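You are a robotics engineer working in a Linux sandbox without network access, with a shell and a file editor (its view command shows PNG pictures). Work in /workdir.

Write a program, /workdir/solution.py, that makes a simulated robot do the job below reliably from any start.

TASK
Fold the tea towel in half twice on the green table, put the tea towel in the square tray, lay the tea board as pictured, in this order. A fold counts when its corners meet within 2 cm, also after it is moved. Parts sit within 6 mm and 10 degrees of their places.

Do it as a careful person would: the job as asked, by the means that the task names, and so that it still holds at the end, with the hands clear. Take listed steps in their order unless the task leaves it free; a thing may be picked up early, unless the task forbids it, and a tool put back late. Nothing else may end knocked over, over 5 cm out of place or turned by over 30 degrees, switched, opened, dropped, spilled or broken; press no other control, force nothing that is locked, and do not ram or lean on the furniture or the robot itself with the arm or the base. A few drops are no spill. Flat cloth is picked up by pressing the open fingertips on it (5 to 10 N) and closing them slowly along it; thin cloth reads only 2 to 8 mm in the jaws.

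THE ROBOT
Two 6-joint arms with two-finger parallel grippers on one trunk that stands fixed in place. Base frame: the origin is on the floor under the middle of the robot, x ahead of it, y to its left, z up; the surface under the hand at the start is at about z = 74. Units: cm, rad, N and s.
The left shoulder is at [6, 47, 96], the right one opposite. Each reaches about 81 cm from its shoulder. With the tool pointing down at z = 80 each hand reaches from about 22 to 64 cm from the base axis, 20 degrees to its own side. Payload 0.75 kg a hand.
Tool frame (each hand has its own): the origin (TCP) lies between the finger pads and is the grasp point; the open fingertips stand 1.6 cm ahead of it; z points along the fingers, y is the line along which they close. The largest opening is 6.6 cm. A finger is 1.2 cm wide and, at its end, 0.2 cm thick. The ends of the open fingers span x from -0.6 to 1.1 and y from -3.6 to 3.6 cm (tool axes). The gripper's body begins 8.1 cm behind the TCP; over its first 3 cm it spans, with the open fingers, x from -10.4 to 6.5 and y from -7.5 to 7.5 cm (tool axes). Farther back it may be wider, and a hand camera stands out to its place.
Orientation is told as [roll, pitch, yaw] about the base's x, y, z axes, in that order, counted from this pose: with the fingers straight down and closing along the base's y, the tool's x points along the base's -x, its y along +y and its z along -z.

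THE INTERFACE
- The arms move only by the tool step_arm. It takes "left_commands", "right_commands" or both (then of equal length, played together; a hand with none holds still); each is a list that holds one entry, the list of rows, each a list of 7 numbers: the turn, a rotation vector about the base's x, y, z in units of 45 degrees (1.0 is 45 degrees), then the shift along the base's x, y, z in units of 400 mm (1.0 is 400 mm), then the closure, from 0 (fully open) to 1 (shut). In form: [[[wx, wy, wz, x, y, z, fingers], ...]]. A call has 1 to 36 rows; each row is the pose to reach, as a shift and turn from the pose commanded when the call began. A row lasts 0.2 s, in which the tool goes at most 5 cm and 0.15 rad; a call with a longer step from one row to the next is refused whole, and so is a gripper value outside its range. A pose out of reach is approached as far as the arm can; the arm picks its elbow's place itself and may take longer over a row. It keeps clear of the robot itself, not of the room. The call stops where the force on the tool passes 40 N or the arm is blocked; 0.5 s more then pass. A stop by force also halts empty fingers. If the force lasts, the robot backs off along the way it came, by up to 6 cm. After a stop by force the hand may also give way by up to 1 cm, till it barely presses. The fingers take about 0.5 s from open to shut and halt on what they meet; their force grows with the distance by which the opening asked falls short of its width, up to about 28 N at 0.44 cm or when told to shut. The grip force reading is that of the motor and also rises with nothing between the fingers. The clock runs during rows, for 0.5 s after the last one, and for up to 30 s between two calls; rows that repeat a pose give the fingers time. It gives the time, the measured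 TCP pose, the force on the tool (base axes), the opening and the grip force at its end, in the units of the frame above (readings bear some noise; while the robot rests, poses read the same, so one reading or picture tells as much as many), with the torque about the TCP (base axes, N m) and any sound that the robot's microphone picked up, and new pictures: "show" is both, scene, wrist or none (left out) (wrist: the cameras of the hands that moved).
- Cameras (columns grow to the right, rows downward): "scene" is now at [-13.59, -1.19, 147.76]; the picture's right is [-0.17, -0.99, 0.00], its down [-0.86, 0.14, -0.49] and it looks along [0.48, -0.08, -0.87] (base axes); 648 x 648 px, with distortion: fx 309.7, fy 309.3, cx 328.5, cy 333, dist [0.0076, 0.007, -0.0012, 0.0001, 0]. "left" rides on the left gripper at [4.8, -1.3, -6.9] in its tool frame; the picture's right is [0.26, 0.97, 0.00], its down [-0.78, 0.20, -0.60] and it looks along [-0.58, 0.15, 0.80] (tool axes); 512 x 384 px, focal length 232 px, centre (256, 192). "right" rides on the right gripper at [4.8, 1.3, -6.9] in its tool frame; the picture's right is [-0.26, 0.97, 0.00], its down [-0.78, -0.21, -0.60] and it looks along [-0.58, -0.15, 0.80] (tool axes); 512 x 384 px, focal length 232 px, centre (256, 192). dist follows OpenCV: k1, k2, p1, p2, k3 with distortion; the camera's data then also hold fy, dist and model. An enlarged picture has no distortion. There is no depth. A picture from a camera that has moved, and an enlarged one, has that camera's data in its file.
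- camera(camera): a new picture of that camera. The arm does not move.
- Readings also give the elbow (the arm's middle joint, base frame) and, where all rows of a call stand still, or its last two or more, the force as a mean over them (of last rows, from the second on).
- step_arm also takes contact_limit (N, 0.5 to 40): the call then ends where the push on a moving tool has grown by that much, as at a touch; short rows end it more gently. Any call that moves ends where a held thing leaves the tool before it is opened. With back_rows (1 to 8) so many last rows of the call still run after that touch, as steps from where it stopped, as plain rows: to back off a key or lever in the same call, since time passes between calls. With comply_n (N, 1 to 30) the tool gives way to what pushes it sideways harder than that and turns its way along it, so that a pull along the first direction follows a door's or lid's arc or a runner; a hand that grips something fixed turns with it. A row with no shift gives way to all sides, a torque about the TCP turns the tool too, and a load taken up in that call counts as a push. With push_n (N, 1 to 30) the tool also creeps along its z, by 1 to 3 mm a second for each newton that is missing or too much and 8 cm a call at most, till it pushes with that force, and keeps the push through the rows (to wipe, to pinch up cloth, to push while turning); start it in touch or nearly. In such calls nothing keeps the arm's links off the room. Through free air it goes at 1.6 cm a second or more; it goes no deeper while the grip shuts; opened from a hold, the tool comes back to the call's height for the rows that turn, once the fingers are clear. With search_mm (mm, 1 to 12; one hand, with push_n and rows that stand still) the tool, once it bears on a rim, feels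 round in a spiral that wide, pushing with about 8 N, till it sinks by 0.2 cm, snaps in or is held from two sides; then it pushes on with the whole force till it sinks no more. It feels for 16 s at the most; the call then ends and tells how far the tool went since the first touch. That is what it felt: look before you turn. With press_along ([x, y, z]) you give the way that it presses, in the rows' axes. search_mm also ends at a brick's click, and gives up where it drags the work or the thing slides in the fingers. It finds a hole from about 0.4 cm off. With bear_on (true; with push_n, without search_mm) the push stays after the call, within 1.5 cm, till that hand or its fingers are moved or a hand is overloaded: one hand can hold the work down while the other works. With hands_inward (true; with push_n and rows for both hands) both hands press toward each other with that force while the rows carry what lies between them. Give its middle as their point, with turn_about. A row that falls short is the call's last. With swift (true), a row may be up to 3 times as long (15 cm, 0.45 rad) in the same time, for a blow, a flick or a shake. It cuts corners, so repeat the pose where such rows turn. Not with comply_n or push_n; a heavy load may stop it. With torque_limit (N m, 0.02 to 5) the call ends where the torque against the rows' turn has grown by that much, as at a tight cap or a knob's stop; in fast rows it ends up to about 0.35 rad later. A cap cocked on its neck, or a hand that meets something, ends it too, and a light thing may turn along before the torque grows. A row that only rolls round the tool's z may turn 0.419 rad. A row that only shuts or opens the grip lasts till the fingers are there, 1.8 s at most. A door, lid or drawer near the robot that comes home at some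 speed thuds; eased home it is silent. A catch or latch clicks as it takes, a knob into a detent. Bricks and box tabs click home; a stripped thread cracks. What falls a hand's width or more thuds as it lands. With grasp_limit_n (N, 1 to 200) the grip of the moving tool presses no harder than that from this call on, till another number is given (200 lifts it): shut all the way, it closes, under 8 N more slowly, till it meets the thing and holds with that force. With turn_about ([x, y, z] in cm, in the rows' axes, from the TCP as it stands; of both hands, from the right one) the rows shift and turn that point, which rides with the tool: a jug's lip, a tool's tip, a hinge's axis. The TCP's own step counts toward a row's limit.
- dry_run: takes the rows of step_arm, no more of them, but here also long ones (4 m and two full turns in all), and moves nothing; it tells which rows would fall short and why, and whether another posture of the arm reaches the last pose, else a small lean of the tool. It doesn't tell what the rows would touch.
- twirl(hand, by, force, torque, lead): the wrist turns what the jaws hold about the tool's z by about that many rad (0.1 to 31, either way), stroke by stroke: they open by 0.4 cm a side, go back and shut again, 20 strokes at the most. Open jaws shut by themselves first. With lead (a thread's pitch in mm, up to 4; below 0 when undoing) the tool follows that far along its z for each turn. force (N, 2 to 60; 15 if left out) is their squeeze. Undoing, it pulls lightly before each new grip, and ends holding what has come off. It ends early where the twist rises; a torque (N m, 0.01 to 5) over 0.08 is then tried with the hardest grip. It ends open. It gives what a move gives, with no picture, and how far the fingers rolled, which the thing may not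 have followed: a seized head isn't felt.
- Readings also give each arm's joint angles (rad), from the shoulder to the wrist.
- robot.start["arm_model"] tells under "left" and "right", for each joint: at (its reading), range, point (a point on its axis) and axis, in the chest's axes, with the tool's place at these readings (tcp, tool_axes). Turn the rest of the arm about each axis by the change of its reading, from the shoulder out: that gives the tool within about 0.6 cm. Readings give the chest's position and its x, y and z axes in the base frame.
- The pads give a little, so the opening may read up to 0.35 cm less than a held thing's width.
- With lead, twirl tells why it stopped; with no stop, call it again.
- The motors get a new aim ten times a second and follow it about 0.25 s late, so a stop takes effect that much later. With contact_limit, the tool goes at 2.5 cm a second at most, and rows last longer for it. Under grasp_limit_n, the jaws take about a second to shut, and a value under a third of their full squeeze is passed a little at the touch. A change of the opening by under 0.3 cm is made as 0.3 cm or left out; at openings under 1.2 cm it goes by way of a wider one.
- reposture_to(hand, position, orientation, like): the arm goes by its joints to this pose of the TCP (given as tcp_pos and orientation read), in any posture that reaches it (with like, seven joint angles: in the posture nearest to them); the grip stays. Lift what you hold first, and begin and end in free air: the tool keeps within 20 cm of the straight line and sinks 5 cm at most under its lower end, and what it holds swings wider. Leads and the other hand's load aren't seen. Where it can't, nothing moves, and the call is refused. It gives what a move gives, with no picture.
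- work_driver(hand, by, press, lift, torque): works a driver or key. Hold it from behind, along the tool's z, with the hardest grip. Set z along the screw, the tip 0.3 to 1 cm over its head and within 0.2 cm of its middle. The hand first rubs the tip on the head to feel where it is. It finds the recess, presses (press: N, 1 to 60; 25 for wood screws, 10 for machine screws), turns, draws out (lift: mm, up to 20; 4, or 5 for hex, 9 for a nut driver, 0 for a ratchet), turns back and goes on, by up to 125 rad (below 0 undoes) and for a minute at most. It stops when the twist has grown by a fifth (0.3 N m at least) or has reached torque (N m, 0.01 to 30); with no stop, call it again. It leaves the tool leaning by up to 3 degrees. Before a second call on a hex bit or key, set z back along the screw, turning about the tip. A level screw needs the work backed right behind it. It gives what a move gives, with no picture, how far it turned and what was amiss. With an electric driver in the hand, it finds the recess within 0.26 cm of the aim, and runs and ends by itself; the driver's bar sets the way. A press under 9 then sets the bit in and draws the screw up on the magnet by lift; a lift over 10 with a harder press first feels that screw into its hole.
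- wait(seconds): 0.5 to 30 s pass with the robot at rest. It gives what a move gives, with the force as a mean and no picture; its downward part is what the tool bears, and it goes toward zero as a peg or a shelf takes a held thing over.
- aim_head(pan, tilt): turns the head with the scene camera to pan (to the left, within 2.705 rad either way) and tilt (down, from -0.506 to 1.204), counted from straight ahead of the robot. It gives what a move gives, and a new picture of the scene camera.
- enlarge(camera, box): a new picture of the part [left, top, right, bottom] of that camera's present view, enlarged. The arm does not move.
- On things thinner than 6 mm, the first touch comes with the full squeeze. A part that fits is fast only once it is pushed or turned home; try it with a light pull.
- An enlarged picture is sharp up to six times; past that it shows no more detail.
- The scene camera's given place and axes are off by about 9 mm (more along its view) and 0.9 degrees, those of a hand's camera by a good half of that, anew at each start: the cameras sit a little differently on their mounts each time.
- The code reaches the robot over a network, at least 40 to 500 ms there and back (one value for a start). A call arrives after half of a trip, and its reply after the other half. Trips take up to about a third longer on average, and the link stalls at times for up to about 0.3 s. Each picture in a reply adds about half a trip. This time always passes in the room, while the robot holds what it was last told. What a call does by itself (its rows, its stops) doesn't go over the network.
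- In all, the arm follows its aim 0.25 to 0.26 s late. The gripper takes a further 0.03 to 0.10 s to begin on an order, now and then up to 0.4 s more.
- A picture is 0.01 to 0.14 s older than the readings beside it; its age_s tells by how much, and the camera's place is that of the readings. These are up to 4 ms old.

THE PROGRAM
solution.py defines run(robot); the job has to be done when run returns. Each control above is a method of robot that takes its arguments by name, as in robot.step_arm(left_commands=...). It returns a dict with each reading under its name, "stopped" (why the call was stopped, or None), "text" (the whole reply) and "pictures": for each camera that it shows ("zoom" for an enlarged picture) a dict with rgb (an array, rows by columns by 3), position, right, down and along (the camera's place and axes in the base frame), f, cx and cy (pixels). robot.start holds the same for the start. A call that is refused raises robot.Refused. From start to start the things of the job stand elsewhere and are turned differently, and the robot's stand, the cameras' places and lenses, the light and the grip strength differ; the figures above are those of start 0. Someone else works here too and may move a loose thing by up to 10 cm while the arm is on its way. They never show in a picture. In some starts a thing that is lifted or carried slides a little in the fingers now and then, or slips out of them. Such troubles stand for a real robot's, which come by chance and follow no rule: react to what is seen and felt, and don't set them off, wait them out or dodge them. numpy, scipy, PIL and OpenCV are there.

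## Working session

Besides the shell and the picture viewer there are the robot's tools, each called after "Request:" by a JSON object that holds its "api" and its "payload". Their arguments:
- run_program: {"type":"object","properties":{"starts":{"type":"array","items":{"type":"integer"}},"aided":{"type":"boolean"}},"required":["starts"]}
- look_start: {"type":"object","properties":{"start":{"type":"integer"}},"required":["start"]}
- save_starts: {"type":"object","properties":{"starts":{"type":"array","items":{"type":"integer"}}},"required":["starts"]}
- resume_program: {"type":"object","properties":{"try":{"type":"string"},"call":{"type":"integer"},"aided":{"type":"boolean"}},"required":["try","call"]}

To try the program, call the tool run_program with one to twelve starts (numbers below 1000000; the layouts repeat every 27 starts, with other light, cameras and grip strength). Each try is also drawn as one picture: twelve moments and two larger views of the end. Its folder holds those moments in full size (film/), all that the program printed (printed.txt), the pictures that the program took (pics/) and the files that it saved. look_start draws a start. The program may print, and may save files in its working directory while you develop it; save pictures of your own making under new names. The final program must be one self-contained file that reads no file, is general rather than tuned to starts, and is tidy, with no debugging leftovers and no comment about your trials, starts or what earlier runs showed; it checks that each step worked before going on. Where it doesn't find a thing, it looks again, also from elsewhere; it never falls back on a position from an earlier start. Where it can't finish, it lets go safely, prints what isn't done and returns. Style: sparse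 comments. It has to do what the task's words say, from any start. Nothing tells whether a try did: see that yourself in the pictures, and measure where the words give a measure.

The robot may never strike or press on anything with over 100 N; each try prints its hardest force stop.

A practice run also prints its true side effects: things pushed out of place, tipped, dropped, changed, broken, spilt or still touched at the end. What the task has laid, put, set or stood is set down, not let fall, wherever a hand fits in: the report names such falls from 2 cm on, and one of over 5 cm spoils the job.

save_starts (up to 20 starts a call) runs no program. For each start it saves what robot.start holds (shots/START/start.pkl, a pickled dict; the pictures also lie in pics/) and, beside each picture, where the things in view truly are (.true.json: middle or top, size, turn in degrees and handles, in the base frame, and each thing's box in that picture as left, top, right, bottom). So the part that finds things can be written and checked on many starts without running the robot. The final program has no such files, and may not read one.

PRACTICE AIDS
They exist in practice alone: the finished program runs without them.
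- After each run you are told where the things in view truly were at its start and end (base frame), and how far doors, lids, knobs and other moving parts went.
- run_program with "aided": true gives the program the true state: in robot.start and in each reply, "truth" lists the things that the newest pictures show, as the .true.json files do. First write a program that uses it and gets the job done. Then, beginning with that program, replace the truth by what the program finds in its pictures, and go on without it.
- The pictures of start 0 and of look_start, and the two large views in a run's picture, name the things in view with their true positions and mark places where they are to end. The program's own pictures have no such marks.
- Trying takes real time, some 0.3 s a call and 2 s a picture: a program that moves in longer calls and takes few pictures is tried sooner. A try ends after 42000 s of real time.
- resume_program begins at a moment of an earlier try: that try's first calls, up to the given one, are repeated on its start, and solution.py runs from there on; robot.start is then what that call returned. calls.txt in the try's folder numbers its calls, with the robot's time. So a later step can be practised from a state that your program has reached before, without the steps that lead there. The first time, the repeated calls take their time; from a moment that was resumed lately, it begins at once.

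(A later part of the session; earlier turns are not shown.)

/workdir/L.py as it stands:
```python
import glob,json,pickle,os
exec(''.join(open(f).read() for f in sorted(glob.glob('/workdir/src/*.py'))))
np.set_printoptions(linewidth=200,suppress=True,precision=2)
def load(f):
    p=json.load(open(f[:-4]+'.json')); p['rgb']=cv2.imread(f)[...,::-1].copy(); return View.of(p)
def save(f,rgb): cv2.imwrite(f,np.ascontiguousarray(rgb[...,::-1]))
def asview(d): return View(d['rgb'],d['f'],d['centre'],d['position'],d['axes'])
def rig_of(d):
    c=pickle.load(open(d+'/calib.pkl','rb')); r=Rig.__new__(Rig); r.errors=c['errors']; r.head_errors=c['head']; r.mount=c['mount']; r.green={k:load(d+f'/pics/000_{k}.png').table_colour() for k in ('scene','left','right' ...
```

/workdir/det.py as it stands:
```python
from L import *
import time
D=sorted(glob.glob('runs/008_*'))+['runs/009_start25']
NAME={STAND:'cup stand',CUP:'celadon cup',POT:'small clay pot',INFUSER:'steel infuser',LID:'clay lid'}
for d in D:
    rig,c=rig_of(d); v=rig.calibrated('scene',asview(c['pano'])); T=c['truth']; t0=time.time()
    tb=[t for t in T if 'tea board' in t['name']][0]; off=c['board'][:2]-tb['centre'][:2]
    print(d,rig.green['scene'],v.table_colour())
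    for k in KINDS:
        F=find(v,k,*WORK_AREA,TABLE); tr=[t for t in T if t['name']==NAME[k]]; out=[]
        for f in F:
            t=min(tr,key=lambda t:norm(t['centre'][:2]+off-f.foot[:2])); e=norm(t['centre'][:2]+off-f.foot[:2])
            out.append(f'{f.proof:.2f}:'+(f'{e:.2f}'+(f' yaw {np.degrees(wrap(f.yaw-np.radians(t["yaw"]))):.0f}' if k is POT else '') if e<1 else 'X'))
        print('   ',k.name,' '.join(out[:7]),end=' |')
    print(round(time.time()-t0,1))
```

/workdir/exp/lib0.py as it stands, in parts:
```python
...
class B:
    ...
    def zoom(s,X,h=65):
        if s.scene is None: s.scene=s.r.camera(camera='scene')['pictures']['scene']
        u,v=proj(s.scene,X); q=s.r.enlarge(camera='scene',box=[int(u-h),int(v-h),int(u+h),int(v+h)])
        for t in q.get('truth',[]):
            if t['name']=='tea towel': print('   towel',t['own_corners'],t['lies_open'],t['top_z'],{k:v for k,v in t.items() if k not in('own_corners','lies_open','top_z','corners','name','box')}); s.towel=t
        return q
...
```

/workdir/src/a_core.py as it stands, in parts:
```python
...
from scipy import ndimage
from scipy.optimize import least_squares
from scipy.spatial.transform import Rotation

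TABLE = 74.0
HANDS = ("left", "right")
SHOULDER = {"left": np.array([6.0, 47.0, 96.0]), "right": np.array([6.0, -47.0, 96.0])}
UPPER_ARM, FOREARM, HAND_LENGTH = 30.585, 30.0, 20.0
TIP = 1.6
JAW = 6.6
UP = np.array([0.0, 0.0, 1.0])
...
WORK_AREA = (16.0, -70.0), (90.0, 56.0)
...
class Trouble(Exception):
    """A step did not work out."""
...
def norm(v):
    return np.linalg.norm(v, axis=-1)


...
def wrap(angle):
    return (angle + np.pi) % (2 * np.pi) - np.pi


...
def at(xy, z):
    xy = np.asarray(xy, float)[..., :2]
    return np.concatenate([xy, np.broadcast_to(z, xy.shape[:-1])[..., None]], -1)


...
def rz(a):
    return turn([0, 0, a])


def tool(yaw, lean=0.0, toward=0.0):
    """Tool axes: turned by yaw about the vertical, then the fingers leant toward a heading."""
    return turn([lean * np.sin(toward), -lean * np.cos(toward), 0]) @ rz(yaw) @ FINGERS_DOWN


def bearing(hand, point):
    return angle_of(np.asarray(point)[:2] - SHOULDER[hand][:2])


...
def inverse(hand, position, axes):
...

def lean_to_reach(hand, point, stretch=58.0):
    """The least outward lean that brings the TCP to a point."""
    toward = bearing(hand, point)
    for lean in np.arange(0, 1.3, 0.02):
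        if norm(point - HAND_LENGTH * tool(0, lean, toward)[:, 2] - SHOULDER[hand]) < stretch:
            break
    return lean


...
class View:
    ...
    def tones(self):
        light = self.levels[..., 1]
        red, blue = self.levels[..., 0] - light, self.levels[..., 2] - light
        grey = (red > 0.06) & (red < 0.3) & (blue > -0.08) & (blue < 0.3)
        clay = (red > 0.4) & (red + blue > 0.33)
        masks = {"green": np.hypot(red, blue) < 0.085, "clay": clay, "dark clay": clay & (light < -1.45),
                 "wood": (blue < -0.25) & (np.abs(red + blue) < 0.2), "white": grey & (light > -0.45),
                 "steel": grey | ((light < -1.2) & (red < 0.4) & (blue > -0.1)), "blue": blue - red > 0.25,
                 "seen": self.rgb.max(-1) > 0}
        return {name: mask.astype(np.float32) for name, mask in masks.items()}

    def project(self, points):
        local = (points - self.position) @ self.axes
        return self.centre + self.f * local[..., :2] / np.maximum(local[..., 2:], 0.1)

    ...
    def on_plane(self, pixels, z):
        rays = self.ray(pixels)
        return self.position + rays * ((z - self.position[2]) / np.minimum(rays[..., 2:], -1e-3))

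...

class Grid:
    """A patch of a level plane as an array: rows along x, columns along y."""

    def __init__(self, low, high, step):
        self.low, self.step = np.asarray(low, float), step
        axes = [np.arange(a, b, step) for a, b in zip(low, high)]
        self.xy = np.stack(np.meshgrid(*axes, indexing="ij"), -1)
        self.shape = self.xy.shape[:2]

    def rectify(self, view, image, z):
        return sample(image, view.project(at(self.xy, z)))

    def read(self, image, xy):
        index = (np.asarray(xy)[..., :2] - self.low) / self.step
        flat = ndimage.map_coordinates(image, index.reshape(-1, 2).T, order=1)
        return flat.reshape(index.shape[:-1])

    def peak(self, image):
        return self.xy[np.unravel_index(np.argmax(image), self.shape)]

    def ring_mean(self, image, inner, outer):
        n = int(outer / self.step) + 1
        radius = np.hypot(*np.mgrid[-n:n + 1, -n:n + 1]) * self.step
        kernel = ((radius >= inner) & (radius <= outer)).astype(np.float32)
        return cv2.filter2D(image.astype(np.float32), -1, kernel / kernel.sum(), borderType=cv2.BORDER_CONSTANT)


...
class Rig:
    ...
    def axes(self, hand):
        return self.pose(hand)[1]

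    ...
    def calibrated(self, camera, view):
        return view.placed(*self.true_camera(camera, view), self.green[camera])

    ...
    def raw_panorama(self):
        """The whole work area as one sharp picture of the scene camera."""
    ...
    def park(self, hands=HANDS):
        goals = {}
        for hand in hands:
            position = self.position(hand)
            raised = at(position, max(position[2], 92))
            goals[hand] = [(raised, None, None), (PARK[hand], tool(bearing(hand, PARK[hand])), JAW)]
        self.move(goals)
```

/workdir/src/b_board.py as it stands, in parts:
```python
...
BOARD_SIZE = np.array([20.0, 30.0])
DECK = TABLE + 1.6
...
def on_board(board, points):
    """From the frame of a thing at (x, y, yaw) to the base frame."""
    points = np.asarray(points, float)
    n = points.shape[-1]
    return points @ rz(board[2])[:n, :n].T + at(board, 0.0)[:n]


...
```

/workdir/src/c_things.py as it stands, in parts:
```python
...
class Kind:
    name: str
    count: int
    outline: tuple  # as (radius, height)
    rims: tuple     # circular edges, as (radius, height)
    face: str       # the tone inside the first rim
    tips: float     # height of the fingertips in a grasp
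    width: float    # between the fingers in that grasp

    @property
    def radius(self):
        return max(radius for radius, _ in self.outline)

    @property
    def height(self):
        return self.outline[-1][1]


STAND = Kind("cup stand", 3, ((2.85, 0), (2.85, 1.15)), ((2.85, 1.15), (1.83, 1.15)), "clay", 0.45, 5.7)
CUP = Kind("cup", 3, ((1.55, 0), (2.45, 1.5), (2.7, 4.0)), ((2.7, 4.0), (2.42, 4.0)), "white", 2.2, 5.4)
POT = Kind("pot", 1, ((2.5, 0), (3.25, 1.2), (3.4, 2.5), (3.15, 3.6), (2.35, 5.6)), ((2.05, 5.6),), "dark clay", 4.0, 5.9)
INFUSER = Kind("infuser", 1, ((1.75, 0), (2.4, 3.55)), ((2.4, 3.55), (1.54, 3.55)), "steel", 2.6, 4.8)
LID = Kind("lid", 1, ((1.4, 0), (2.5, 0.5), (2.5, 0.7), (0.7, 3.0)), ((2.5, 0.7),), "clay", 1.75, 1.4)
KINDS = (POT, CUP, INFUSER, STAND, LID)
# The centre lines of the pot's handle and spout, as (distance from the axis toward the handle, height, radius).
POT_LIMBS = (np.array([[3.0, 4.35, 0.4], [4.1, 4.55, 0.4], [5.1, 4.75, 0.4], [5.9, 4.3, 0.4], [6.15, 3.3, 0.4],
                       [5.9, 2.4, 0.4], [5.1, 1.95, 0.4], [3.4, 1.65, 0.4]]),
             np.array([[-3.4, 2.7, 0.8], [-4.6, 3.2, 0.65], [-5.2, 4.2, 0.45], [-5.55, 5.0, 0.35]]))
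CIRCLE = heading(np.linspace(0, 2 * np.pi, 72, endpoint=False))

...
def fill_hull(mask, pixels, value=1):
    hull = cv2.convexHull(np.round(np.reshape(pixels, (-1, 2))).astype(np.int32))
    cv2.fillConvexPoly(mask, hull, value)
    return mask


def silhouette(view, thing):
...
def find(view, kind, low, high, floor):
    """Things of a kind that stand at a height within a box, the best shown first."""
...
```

View /workdir/pics/a.png

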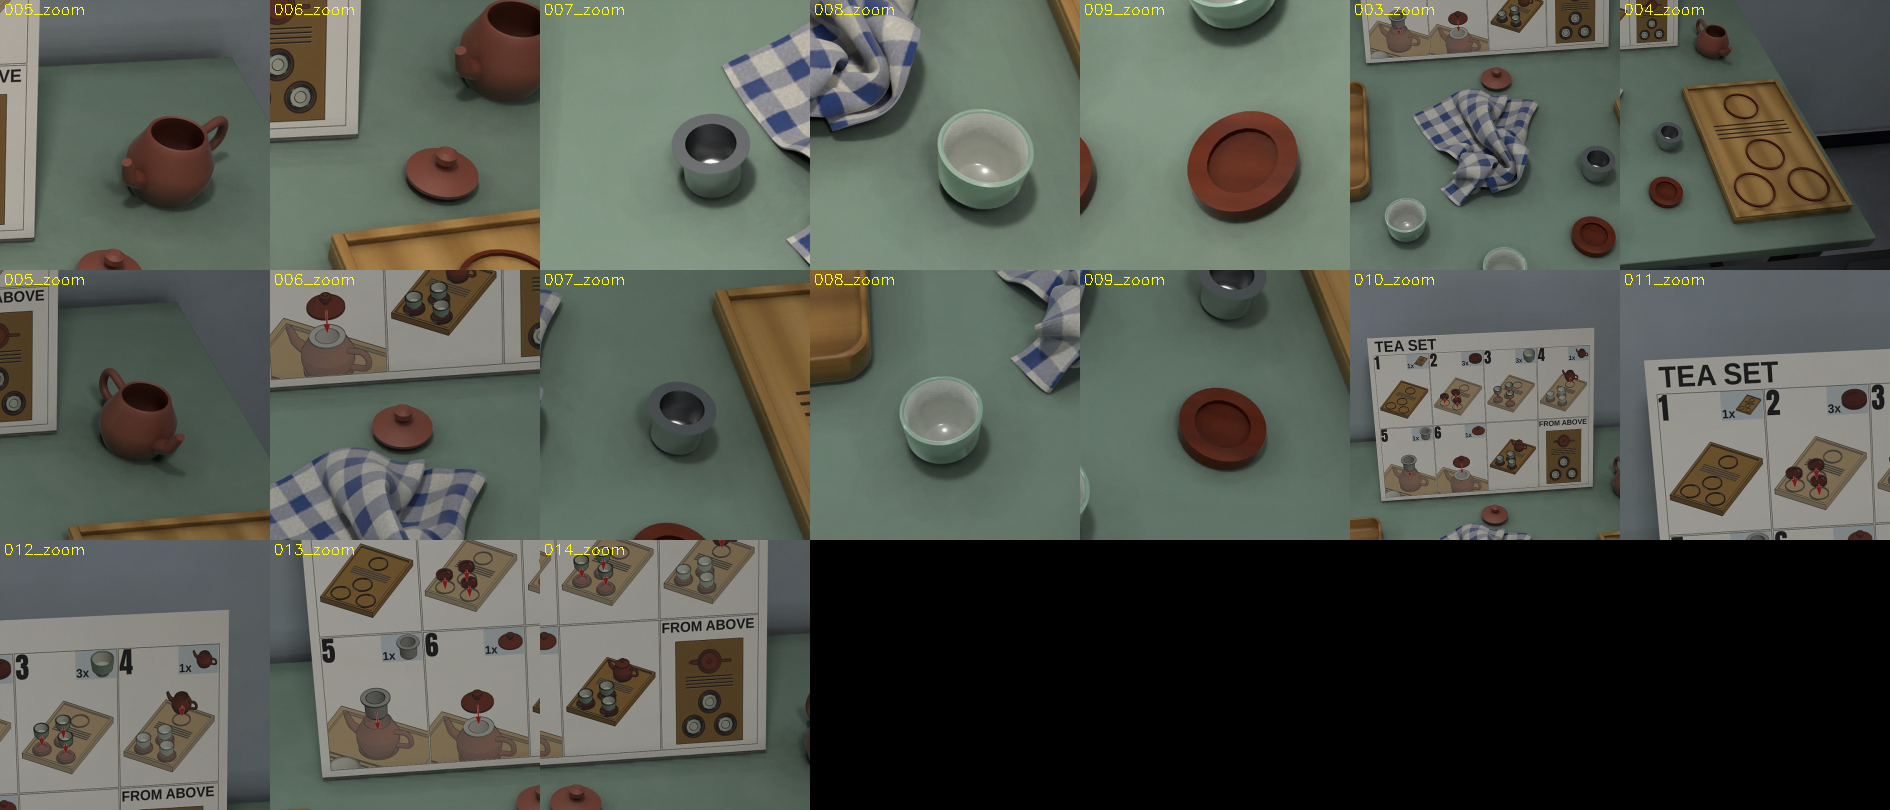

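```bash
cd /workdir
python3 - <<'E'
s=open('src/c_things.py').read()
s=s.replace('''    tips: float     # height of the fingertips in a grasp
    width: float    # between the fingers in that grasp
''','''    grip: float     # height at which the fingers hold it
    depth: float    # how far the fingertips go past that
    width: float    # between the fingers there
    sink: float     # how deep it sits in its place
''')
old=s[s.index('STAND = Kind'):s.index('KINDS =')]
s=s.replace(old,'''STAND = Kind("cup stand", 3, ((2.85, 0), (2.85, 1.15)), ((2.85, 1.15), (1.83, 1.15)), "clay",
             grip=0.85, depth=0.4, width=5.7, sink=0.3)
CUP = Kind("cup", 3, ((1.55, 0), (2.45, 1.5), (2.7, 4.0)), ((2.7, 4.0), (2.42, 4.0)), "white",
           grip=3.6, depth=1.4, width=5.4, sink=0.4)
POT = Kind("pot", 1, ((2.5, 0), (3.25, 1.2), (3.4, 2.5), (3.15, 3.6), (2.35, 5.6)), ((2.05, 5.6),), "dark clay",
           grip=4.4, depth=0.3, width=5.9, sink=0.3)
INFUSER = Kind("infuser", 1, ((1.75, 0), (2.4, 3.55)), ((2.4, 3.55), (1.54, 3.55)), "steel",
               grip=3.45, depth=0.8, width=4.8, sink=3.35)
LID = Kind("lid", 1, ((1.4, 0), (2.5, 0.5), (2.5, 0.7), (0.7, 3.0)), ((2.5, 0.7),), "clay",
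           grip=2.4, depth=0.65, width=1.4, sink=0.5)
''')
s=s.replace('''    @property
    def height(self):
        return self.outline[-1][1]
''','''    @property
    def height(self):
        return self.outline[-1][1]

    @property
    def span(self):
        return 6.6 if self is POT else self.radius

    @property
    def jaws(self):
        return min(JAW, self.width + 2.4)
''')
open('src/c_things.py','w').write(s)
s=open('src/a_core.py').read()
s=s.replace('''def lean_to_reach(''','''def strain(hand, position, axes):
    """How near a pose is to the arm's limits: 0 is easy, above 1 is out of reach."""
    q = inverse(hand, position, axes)
    stretch = norm(position - HAND_LENGTH * axes[:, 2] - SHOULDER[hand])
    return max(0.0, (stretch - 55) / 4.3, (21 - stretch) / 4, (q[1] - 1.25) / 0.14, (abs(q[3]) - 1.0) / 0.6,
               (q[4] - 1.8) / 0.27, (0.45 - q[4]) / 0.25, (abs(q[5]) - 2.2) / 0.6)


def lean_to_reach(''')
s=s.replace('''                 "steel"''','''                 "lit": light > -0.4, "steel"''').replace('''"blue": blue - red > 0.25,
                 "seen"''','''
                 "blue": blue - red > 0.25, "seen"''').replace("(blue > -0.1)), \n","(blue > -0.1)),\n")
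s=s.replace('''    def peak(self, image):''','''    def index(self, xy):
        index = np.round((np.asarray(xy)[..., :2] - self.low) / self.step).astype(int)
        return tuple(np.moveaxis(np.clip(index, 0, np.array(self.shape) - 1), -1, 0))

    def distance_to(self, mask):
        return cv2.distanceTransform(np.uint8(~mask), cv2.DIST_L2, cv2.DIST_MASK_PRECISE).clip(0, 1e3) * self.step

    def outline(self, mask):
        return self.low + self.step * cv2.convexHull(np.argwhere(mask).astype(np.int32))[:, 0]

    def peak(self, image):''')
s=s.replace("from scipy.optimize import least_squares\n","from scipy.optimize import least_squares\nfrom scipy.sparse import coo_matrix\nfrom scipy.sparse.csgraph import dijkstra\n")
s=s.replace('''class Grid:''','''def disc(radius):
    size = 2 * int(round(radius)) + 1
    return cv2.getStructuringElement(cv2.MORPH_ELLIPSE, (size, size))


def grown(mask, radius):
    return cv2.dilate(np.uint8(mask), disc(radius)) > 0


def shrunk(mask, radius):
    return cv2.erode(np.uint8(mask), disc(radius)) > 0


class Grid:''')
open('src/a_core.py','w').write(s)
E
cat > src/d_scene.py <<'E'


# ---------------------------------------------------------------- what stands where

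TRAY_SIZE = np.array([21.5, 21.5])
TRAY_FLOOR, TRAY_RIM, BOARD_RIM = TABLE + 0.5, TABLE + 3.0, TABLE + 2.2
SQUARE = np.array([[1.0, 1.0], [-1.0, 1.0], [-1.0, -1.0], [1.0, -1.0]]) / 2
MAP = Grid(*WORK_AREA, 0.4)


def within(place, size, xy):
    return np.all(np.abs((xy[..., :2] - place[:2]) @ rz(place[2])[:2, :2]) <= size / 2, -1)


def enclosing_box(points):
    """Place (x, y, yaw) and size of the least rectangle round some points, with its shorter side first."""
    centre, size, degrees = cv2.minAreaRect(np.float32(points))
    return np.append(centre, np.radians(degrees + 90 * (size[0] > size[1]))), np.sort(size)


def wooden_box(view, size):
    grid = Grid(*WORK_AREA, 0.15)
    wood = grown(shrunk(grid.rectify(view, view.tones["wood"], TABLE + 1.3) > 0.5, 1), 1)
    labels, _ = ndimage.label(grown(wood, 3))
    for label in np.flatnonzero(np.bincount(labels[wood]) * grid.step ** 2 > 100):
        place, sides = enclosing_box(grid.outline(wood & (labels == label)))
        if np.all((sides > size - 1.5) & (sides < size + 3.5)):
            return place
    return None


def towel_patch(view, grid, others):
    """The cells that the towel covers: its checks, and the white between them."""
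    def plane(image):
        return grid.rectify(view, np.float32(image), TABLE + 0.3) > 0.5

    cloth = plane((view.tones["blue"] + view.tones["steel"] > 0) & ~others)
    blue, white = plane(view.tones["blue"]) & cloth, plane(view.tones["white"]) & cloth
    checked = np.minimum(grid.ring_mean(blue, 0, 5), grid.ring_mean(white, 0, 5)) * grid.ring_mean(cloth, 0, 5)
    checked[(grid.xy[..., 1] > 45) | (grid.ring_mean(plane(view.tones["clay"]), 0, 3) > 0.3)] = 0
    if checked.max() < 0.05:
        return np.zeros(grid.shape, bool)
    near = grid.distance_to(grown(shrunk(blue, 0.3 / grid.step), 0.3 / grid.step)) < 2.4
    labels, _ = ndimage.label(near & shrunk(grown(cloth, 0.3 / grid.step), 0.3 / grid.step))
    totals = ndimage.sum(checked > checked.max() / 2, labels, np.arange(labels.max() + 1))
    return ndimage.binary_fill_holes(labels == 1 + np.argmax(totals[1:]))


class Scene:
    """The board, the tray, the tea things, the towel and whatever else is in the way, as last seen."""

    def __init__(self, rig, board, view):
        self.rig, self.board, self.tray = rig, board, None
        self.board_box = wooden_box(view, BOARD_SIZE)
        self.loose, self.laid = [], []
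        self.study(view)

    def survey(self):
        self.rig.park()
        self.study(self.rig.calibrated("scene", self.rig.raw_panorama()))

    def study(self, view):
        self.view = view
        self.follow_board(wooden_box(view, BOARD_SIZE))
        tray = wooden_box(view, TRAY_SIZE)
        self.tray = self.tray if tray is None else tray
        if self.tray is None:
            raise Trouble("the tray is not in sight")
        self.loose = []
        known = self.spot(view, *WORK_AREA)
        self.towel = towel_patch(view, MAP, known)
        for place, size, top in ((self.board, BOARD_SIZE, BOARD_RIM), (self.tray, TRAY_SIZE, TRAY_RIM)):
            box = on_board(place, SQUARE * (size + 0.6))
            known |= fill_hull(np.zeros(known.shape, np.uint8), view.project(np.r_[at(box, TABLE), at(box, top)])) > 0
        self.map_clutter(view, known)

    def follow_board(self, box):
        if box is None or self.board_box is None:
            return
        turned = wrap(2 * (box[2] - self.board_box[2])) / 2
        if norm(box[:2] - self.board_box[:2]) > 0.4 or abs(turned) > 0.03:
            motion = np.append(box[:2], turned)
            for thing in self.laid:
                thing.foot = on_board(motion, thing.foot - at(self.board_box, 0.0))
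                thing.yaw += turned
            self.board = np.append(on_board(motion, self.board[:2] - self.board_box[:2]), self.board[2] + turned)
            self.board_box = box

    def missing(self, kind):
        return kind.count - sum(thing.kind is kind for thing in self.loose + self.laid)

    def spot(self, view, low, high):
        """Add the things that a view shows and that are not known yet; gives the pixels of all known ones."""
        known = np.zeros(view.rgb.shape[:2], bool)
        for thing in self.laid + self.loose:
            known |= silhouette(view, thing) > 0
        found = [thing for kind in KINDS if self.missing(kind) for thing in find(view, kind, low, high, TABLE)]
        for thing in found:
            thing.proof -= 0.15 * (thing.kind is LID)
        for thing in sorted(found, key=lambda thing: -thing.proof):
            pixels = silhouette(view, thing) > 0
            if thing.proof > 0.6 and self.missing(thing.kind) and known[pixels].mean() < 0.5:
                rim = thing.kind.rims[0][1]
                raised = at(view.on_plane(view.project(thing.foot + rim * UP), DECK + rim), DECK)
                if within(self.board, BOARD_SIZE, raised):
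                    thing.foot = raised
                self.loose.append(thing)
                known |= pixels
        return grown(known, 3)

    def map_clutter(self, view, known):
        """The table's extent, and the heights of unknown things as far as their silhouettes allow."""
        green = shrunk(MAP.rectify(view, view.tones["green"] * view.tones["lit"], TABLE) > 0.5, 2)
        labels, _ = ndimage.label(green)
        green &= np.bincount(labels[green], minlength=labels.max() + 1)[labels] > 300
        top = np.argwhere(grown(green, 2) | within(self.board, BOARD_SIZE, MAP.xy))[:, ::-1]
        self.ground = fill_hull(np.zeros(MAP.shape, np.uint8), top) > 0
        strange = np.float32(grown(shrunk((view.tones["green"] == 0) & ~known, 2), 2))
        column = shrunk(self.ground, 3) & (MAP.rectify(view, view.tones["seen"], TABLE) > 0.5)
        rise = np.zeros(MAP.shape)
        for height in np.arange(0.3, 16):
            column &= MAP.rectify(view, 1 - strange, TABLE + height) < 0.5
            rise += column
        self.clutter = TABLE + np.where(grown(self.towel, 2), 0, np.where(rise > 15, 30, np.minimum(rise, 8)))
        self.towel_top = TABLE + 6.5

    def floor(self, xy):
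        if within(self.board, BOARD_SIZE, xy):
            return DECK
        return TRAY_FLOOR if within(self.tray, TRAY_SIZE, xy) else TABLE

    def heights(self, without=(), towel=True):
        heights = np.maximum(self.clutter, np.where(self.towel & towel, self.towel_top, TABLE))
        for place, size, rim, floor in ((self.board, BOARD_SIZE, BOARD_RIM, DECK),
                                        (self.tray, TRAY_SIZE, TRAY_RIM, TRAY_FLOOR)):
            level = np.where(within(place, size - 1.8, MAP.xy), floor, rim)
            heights = np.maximum(heights, level * within(place, size, MAP.xy))
        for thing in self.loose + self.laid:
            if thing not in without:
                heights = np.maximum(heights, body_heights(thing))
            heights = np.maximum(heights, limb_heights(thing) * (thing not in without))
        return heights


def body_heights(thing):
    radii, heights = np.array(thing.kind.outline[::-1]).T
    widest = np.argmax(radii) + 1
    distance = norm(MAP.xy - thing.foot[:2])
    return (thing.foot[2] + np.interp(distance, radii[:widest], heights[:widest])) * (distance < radii.max())


def limb_heights(thing):
    limbs = thing.kind is POT and within(np.append(thing.foot[:2], thing.yaw), np.array([13.0, 1.2]), MAP.xy)
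    return (thing.foot[2] + 5.3) * limbs * np.ones(MAP.shape)
E
python3 - <<'E'
s=open('/workdir/src/d_scene.py').read()
s=s.replace('''                heights = np.maximum(heights, body_heights(thing))
            heights = np.maximum(heights, limb_heights(thing) * (thing not in without))
''','''                heights = np.maximum(heights, np.maximum(body_heights(thing), limb_heights(thing)))
''')
open('/workdir/src/d_scene.py','w').write(s)
E
cat > sc.py <<'E'
from L import *
import time
def scene_of(d):
    rig,c=rig_of(d); v=rig.calibrated('scene',asview(c['pano'])); return Scene(rig,c['board'],v),c
if __name__=='__main__':
    ims=[]
    for d in sorted(glob.glob('runs/008_*')):
        t0=time.time(); S,c=scene_of(d); T=c['truth']
        tr=[t for t in T if t['name']=='basket'][0]; tb=[t for t in T if t['name']=='green table'][0]
        print(d,[S.missing(k) for k in KINDS],'tray',S.tray[:2]-tr['top'][:2],np.degrees(wrap(4*(S.tray[2]-np.radians(tr['yaw'])))/4).round(1),'box',S.board_box[:2]-S.board[:2],np.degrees(wrap(2*(S.board_box[2]-S.board[2]))/2).round(1),
          'front',(MAP.xy[S.ground][:,0].min()-(tb['top'][0]-33.5)).round(1),round(time.time()-t0,1))
        h=S.heights()-TABLE; im=cv2.applyColorMap(np.uint8(np.clip(h*25,0,255)),cv2.COLORMAP_JET)[...,::-1].copy(); im[~S.ground]//=3; im[S.towel]=255
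        ims.append(cv2.resize(im[::-1,::-1],None,fx=1.5,fy=1.5,interpolation=0))
    save('pics/a.png',np.vstack([np.hstack(ims[i:i+3]) for i in range(0,12,3)]))
E
python3 sc.py
```

```text
runs/008_start1 [0, 0, 0, 0, 0] tray [0.78 0.23] 0.1 box [ 0.08 -0.06] -0.1 front -1.3 1.1
runs/008_start10 [0, 0, 0, 0, 0] tray [0.64 0.18] -0.1 box [ 0.02 -0.17] -0.1 front -1.7 1.0
runs/008_start11 [0, 0, 0, 0, 0] tray [0.99 0.69] 0.2 box [ 0.09 -0.09] -0.4 front -0.9 1.0
runs/008_start12 [0, 0, 0, 0, 0] tray [0.21 0.68] 0.2 box [ 0.07 -0.12] -0.0 front -1.7 1.0
runs/008_start13 [0, 0, 0, 0, 1] tray [ 0.48 -0.25] -0.2 box [ 0.12 -0.05] -0.1 front -2.1 1.0
runs/008_start15 [0, 0, 0, 0, 0] tray [0.49 0.63] 0.3 box [ 0.1  -0.06] -0.2 front -1.3 1.0
runs/008_start17 [0, 0, 0, 0, 0] tray [0.34 0.78] 0.7 box [ 0.09 -0.1 ] -0.5 front -2.1 1.0
runs/008_start19 [0, 0, 0, 0, 0] tray [ 0.88 -0.04] -0.8 box [ 0.09 -0.11] 0.3 front -1.7 1.0
runs/008_start20 [0, 0, 0, 0, 0] tray [0.7  0.32] 0.0 box [ 0.08 -0.1 ] -0.0 front -1.1 1.1
runs/008_start22 [0, 0, 0, 0, 0] tray [0.89 0.54] 0.0 box [ 0.08 -0.02] -0.2 front -1.3 0.9
runs/008_start4 [0, 0, 0, 0, 0] tray [0.65 0.48] 0.2 box [ 0.1  -0.11] 0.0 front 2.1 1.0
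runs/008_start7 [0, 0, 0, 0, 0] tray [0.6 0.4] 0.0 box [ 0.03 -0.19] -0.1 front 2.1 1.0
```

View /workdir/pics/a.png

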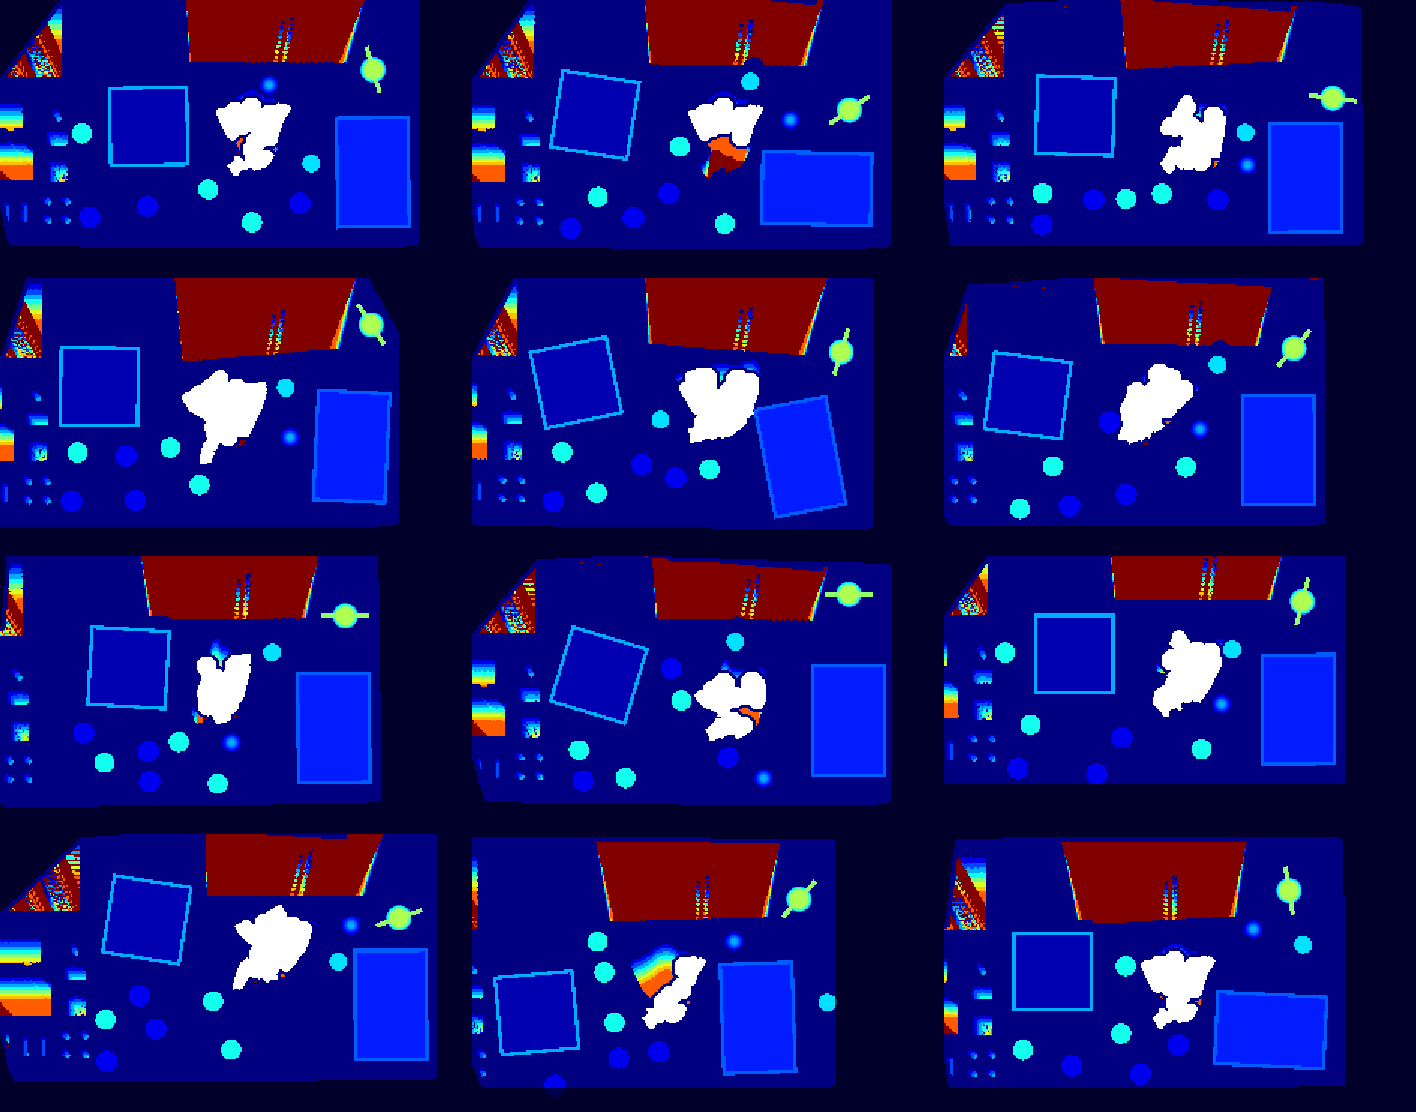

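```bash
cd /workdir && cat > t.py <<'E'
from sc import *
ims=[]
for d in ('008_start4','008_start10','008_start20','008_start13'):
    rig,c=rig_of('runs/'+d); v=rig.calibrated('scene',load(sorted(glob.glob(f'runs/{d}/pics/*zoom.png'))[3]))
    L=v.levels; u=L[...,0]-L[...,1]; b=L[...,2]-L[...,1]
    H,_,_=np.histogram2d(b.ravel(),u.ravel(),bins=330,range=[[-.2,.9],[-.55,.55]]); H=np.repeat(np.uint8(np.clip(np.log1p(H)*45,0,255))[...,None],3,-1)
    for k in range(0,330,30): H[k,:,0]=120; H[:,k+15,0]=120
    H[60,:,1]=200;H[:,165,1]=200
    m=np.stack([v.tones['white'],v.tones['green'],v.tones['blue']],-1)*255
    ims.append(np.vstack([cv2.resize(v.rgb,(400,400)),cv2.resize(np.uint8(m),(400,400)),cv2.resize(H,(400,400))]))
save('pics/a.png',np.hstack(ims))
E
python3 t.py
```

```text
(no output)
```

View /workdir/pics/a.png

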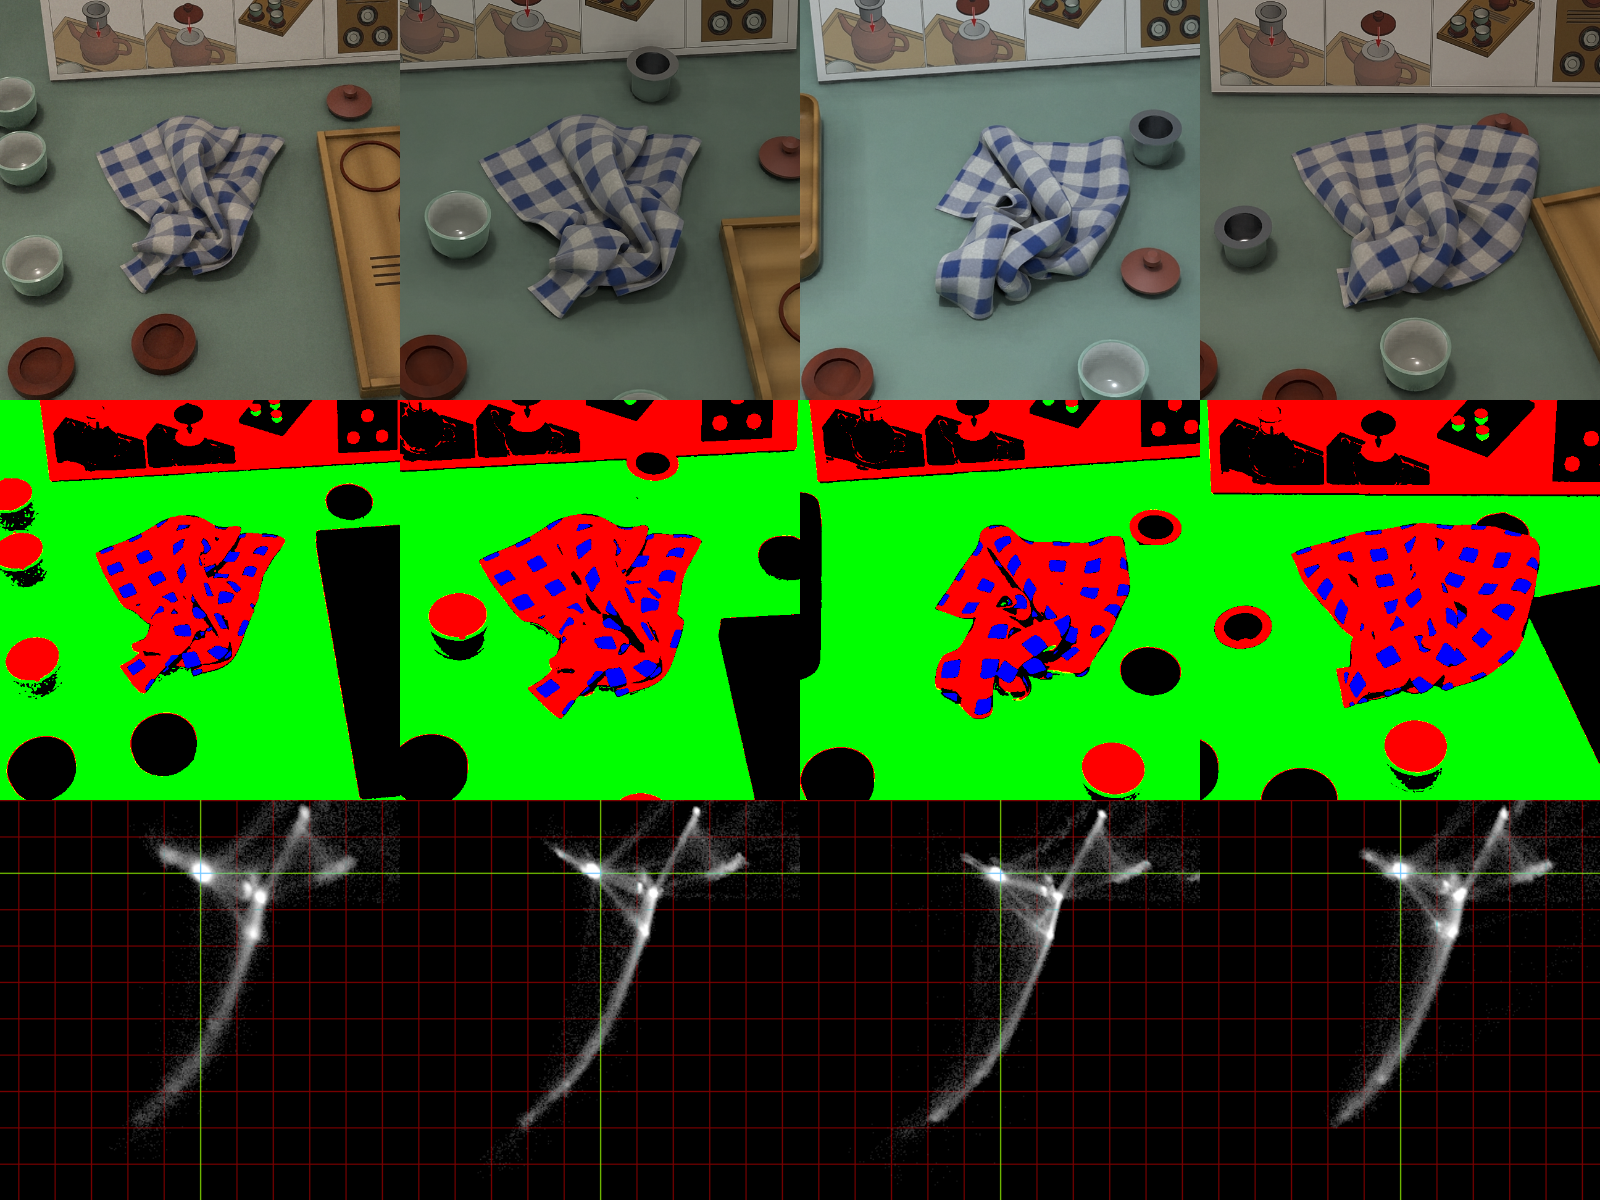

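```bash
cd /workdir && python3 - <<'E'
s=open('src/a_core.py').read()
old=s[s.index('        masks = {"green"'):s.index('        return {name: mask.astype')]
s=s.replace(old,'''        cloth = (red + blue > 0.12) & (red < 0.26) & (blue > 0.0)
        masks = {"green": np.hypot(red, blue) < 0.085, "clay": clay, "dark clay": clay & (light < -1.45),
                 "wood": (blue < -0.25) & (np.abs(red + blue) < 0.2), "white": grey & (light > -0.45),
                 "steel": grey | ((light < -1.2) & (red < 0.4) & (blue > -0.1)), "cloth": cloth,
                 "blue": cloth & (blue > 0.125), "navy": cloth & (blue > 0.33), "lit": light > -0.4,
                 "seen": self.rgb.max(-1) > 0}
''')
open('src/a_core.py','w').write(s)
s=open('src/d_scene.py').read()
old=s[s.index('def towel_patch'):s.index('class Scene')]
s=s.replace(old,'''def towel_patch(view, grid, others):
    """The cells that the towel covers: its checks, and the white between them."""
    cloth, blue, navy, lit = (grid.rectify(view, view.tones[tone] * ~others, TABLE + 0.3) > 0.5
                              for tone in ("cloth", "blue", "navy", "lit"))
    checked = np.min([grid.ring_mean(mask, 0, 4.5) for mask in (navy, blue & ~navy & lit, cloth & ~blue)], 0)
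    if checked.max() < 0.07:
        return np.zeros(grid.shape, bool)
    speck = 0.25 / grid.step
    near = grid.distance_to(grown(shrunk(blue, speck), speck)) < 2.2
    labels, _ = ndimage.label(near & shrunk(grown(cloth, speck), speck))
    totals = np.bincount(labels[checked > checked.max() / 2])
    return ndimage.binary_fill_holes(labels == 1 + np.argmax(totals[1:]))


''')
open('src/d_scene.py','w').write(s)
E
cat > src/e_porter.py <<'E'


# ---------------------------------------------------------------- moving the tea things

CRUISE = TABLE + 13.5
LEANS = np.radians([0, 10, 20, 30, 38, 45, 50, 55])
YAWS = np.radians(np.arange(0, 360, 10))


def gripper_points(opening):
    """Points on the gripper's hull in tool axes, each with how far it lies behind the fingertips."""
    points = [[x, side * (opening / 2 + y), TIP - back] for back in (0, 1, 2, 3.5, 5, 6.5, 8) for side in (1, -1)
              for x in (-0.6 - 0.1 * back, 0.6 + 0.22 * back) for y in (0, 0.3 + 0.33 * back)]
    points += [[x, y, -6.4] for x in (3.0, 6.5) for y in (-3.5, 0, 3.5)]
    points += [[x, y, z] for x in np.linspace(-10.4, 6.5, 7) for y in np.linspace(-7.5, 7.5, 6) for z in (-8.1, -12)]
    points += [[x, y, -19] for x in (-5, 0, 5) for y in (-4, 0, 4)]
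    return np.array(points), np.minimum(TIP - np.array(points)[:, 2], 9)


class Room:
    """Tells how far the gripper stays from a map of heights."""

    def __init__(self, heights):
        self.levels = TABLE + np.r_[np.arange(0, 10, 0.25), 20]
        self.gaps = np.stack([MAP.distance_to(heights > level + 0.01) for level in self.levels]) - MAP.step / 2

    def spare(self, position, axes, opening):
        points, back = gripper_points(opening)
        points = position[..., None, :] + points @ np.swapaxes(axes, -1, -2)
        level = np.searchsorted(self.levels, points[..., 2] + 0.05 - 0.1 * back) - 1
        gaps = self.gaps[(np.maximum(level, 0), *MAP.index(points))]
        return np.where((level < 0) & (back > 0), -1, gaps - 0.08 * back).min(-1)


def grasp_pose(thing, lean, yaw):
    kind, axes = thing.kind, tool(yaw, lean, yaw)
    return thing.foot + (kind.grip + 0.3 * np.sin(lean)) * UP + (kind.depth - TIP) * axes[:, 2], axes


def shortest_path(cost, start, end):
    """The cheapest way over the map, smoothed, in steps of about 1 cm."""
    cost = cost[::2, ::2]
    node = np.arange(cost.size).reshape(cost.shape)
    pairs = [(node[:-1], node[1:], 1), (node[:, :-1], node[:, 1:], 1),
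             (node[:-1, :-1], node[1:, 1:], 1.41), (node[:-1, 1:], node[1:, :-1], 1.41)]
    a, b, length = (np.concatenate([np.broadcast_to(pair[k], pair[0].shape).ravel() for pair in pairs])
                    for k in range(3))
    a, b = a.astype(int), b.astype(int)
    graph = coo_matrix((length * (cost.flat[a] + cost.flat[b]), (a, b)), shape=(cost.size,) * 2)
    first, last = (node[tuple(np.array(MAP.index(p)) // 2)] for p in (start, end))
    before = dijkstra(graph, directed=False, indices=last, return_predecessors=True)[1]
    nodes = [first]
    while nodes[-1] != last:
        nodes.append(before[nodes[-1]])
    way = np.vstack([start[:2], MAP.xy[::2, ::2].reshape(-1, 2)[nodes][1:-1], end[:2]])
    straight = np.linspace(way[0], way[-1], len(way))
    return np.vstack([way[0], (straight + ndimage.gaussian_filter1d(way - straight, 1.5, axis=0))[1:-1], way[-1]])


class Porter:
    """Picks up the tea things and sets them down."""

    def __init__(self, rig, scene):
        self.rig, self.scene = rig, scene

    def supports(self, thing):
        return [other for other in self.scene.laid if norm((other.foot - thing.foot)[:2]) < 1.5]

    def room(self, thing, place):
        return Room(self.scene.heights([thing, *self.supports(place)]))

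    def grasp_costs(self, hand, thing, room, yaws=YAWS):
        """What each grasp of a thing costs, by lean and yaw; infinite where it is blocked or out of reach."""
        costs = np.full((len(LEANS), len(yaws)), np.inf)
        if norm((thing.foot - SHOULDER[hand])[:2]) > 79:
            return costs
        off = np.abs(wrap(yaws - bearing(hand, thing.foot)))
        across = np.abs(np.cos(yaws - thing.yaw)) if thing.kind is POT else np.ones(len(yaws))
        for row, lean in enumerate(LEANS[:4] if thing.kind is STAND else LEANS):
            usable = np.flatnonzero((off < (2.7 if row == 0 else 1.5)) & (across > 0.45 + 0.2 * (lean > 0.4)))
            poses = [grasp_pose(thing, lean, yaw) for yaw in yaws[usable]]
            for column, (position, axes) in zip(usable, poses):
                effort = max(strain(hand, position, axes), strain(hand, position + 6 * UP, axes))
                spare = room.spare(position, axes, thing.kind.jaws) if effort < 1 else 0
                if spare > 0.1:
                    costs[row, column] = (1.5 * effort ** 2 + 3 * max(0, 1 - spare) + 1.5 * lean
                                          + 0.15 * off[column] + 1 - across[column])
        return costs

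    def plan(self, thing, place, hands=HANDS, turned=True):
        """The best (cost, hand, lean, yaw at the thing, yaw at its place), or None."""
        rooms, plans = (self.room(thing, thing), self.room(thing, place)), []
        fixed = thing.kind is POT and turned
        for hand in hands:
            taking = self.grasp_costs(hand, thing, rooms[0])
            if np.isfinite(taking).any():
                yaws = YAWS + (place.yaw - thing.yaw)
                setting = self.grasp_costs(hand, place, rooms[1], yaws)
                total = taking[:, :, None] + setting[:, None] + np.where(np.eye(len(YAWS)) | (not fixed), 0, np.inf)
                row, first, last = np.unravel_index(np.argmin(total), total.shape)
                plans.append((total.min(), hand, LEANS[row], YAWS[first], yaws[last]))
        return min((plan for plan in plans if plan[0] < np.inf), default=None)
E
python3 sc.py >/dev/null
```

```text
(no output)
```

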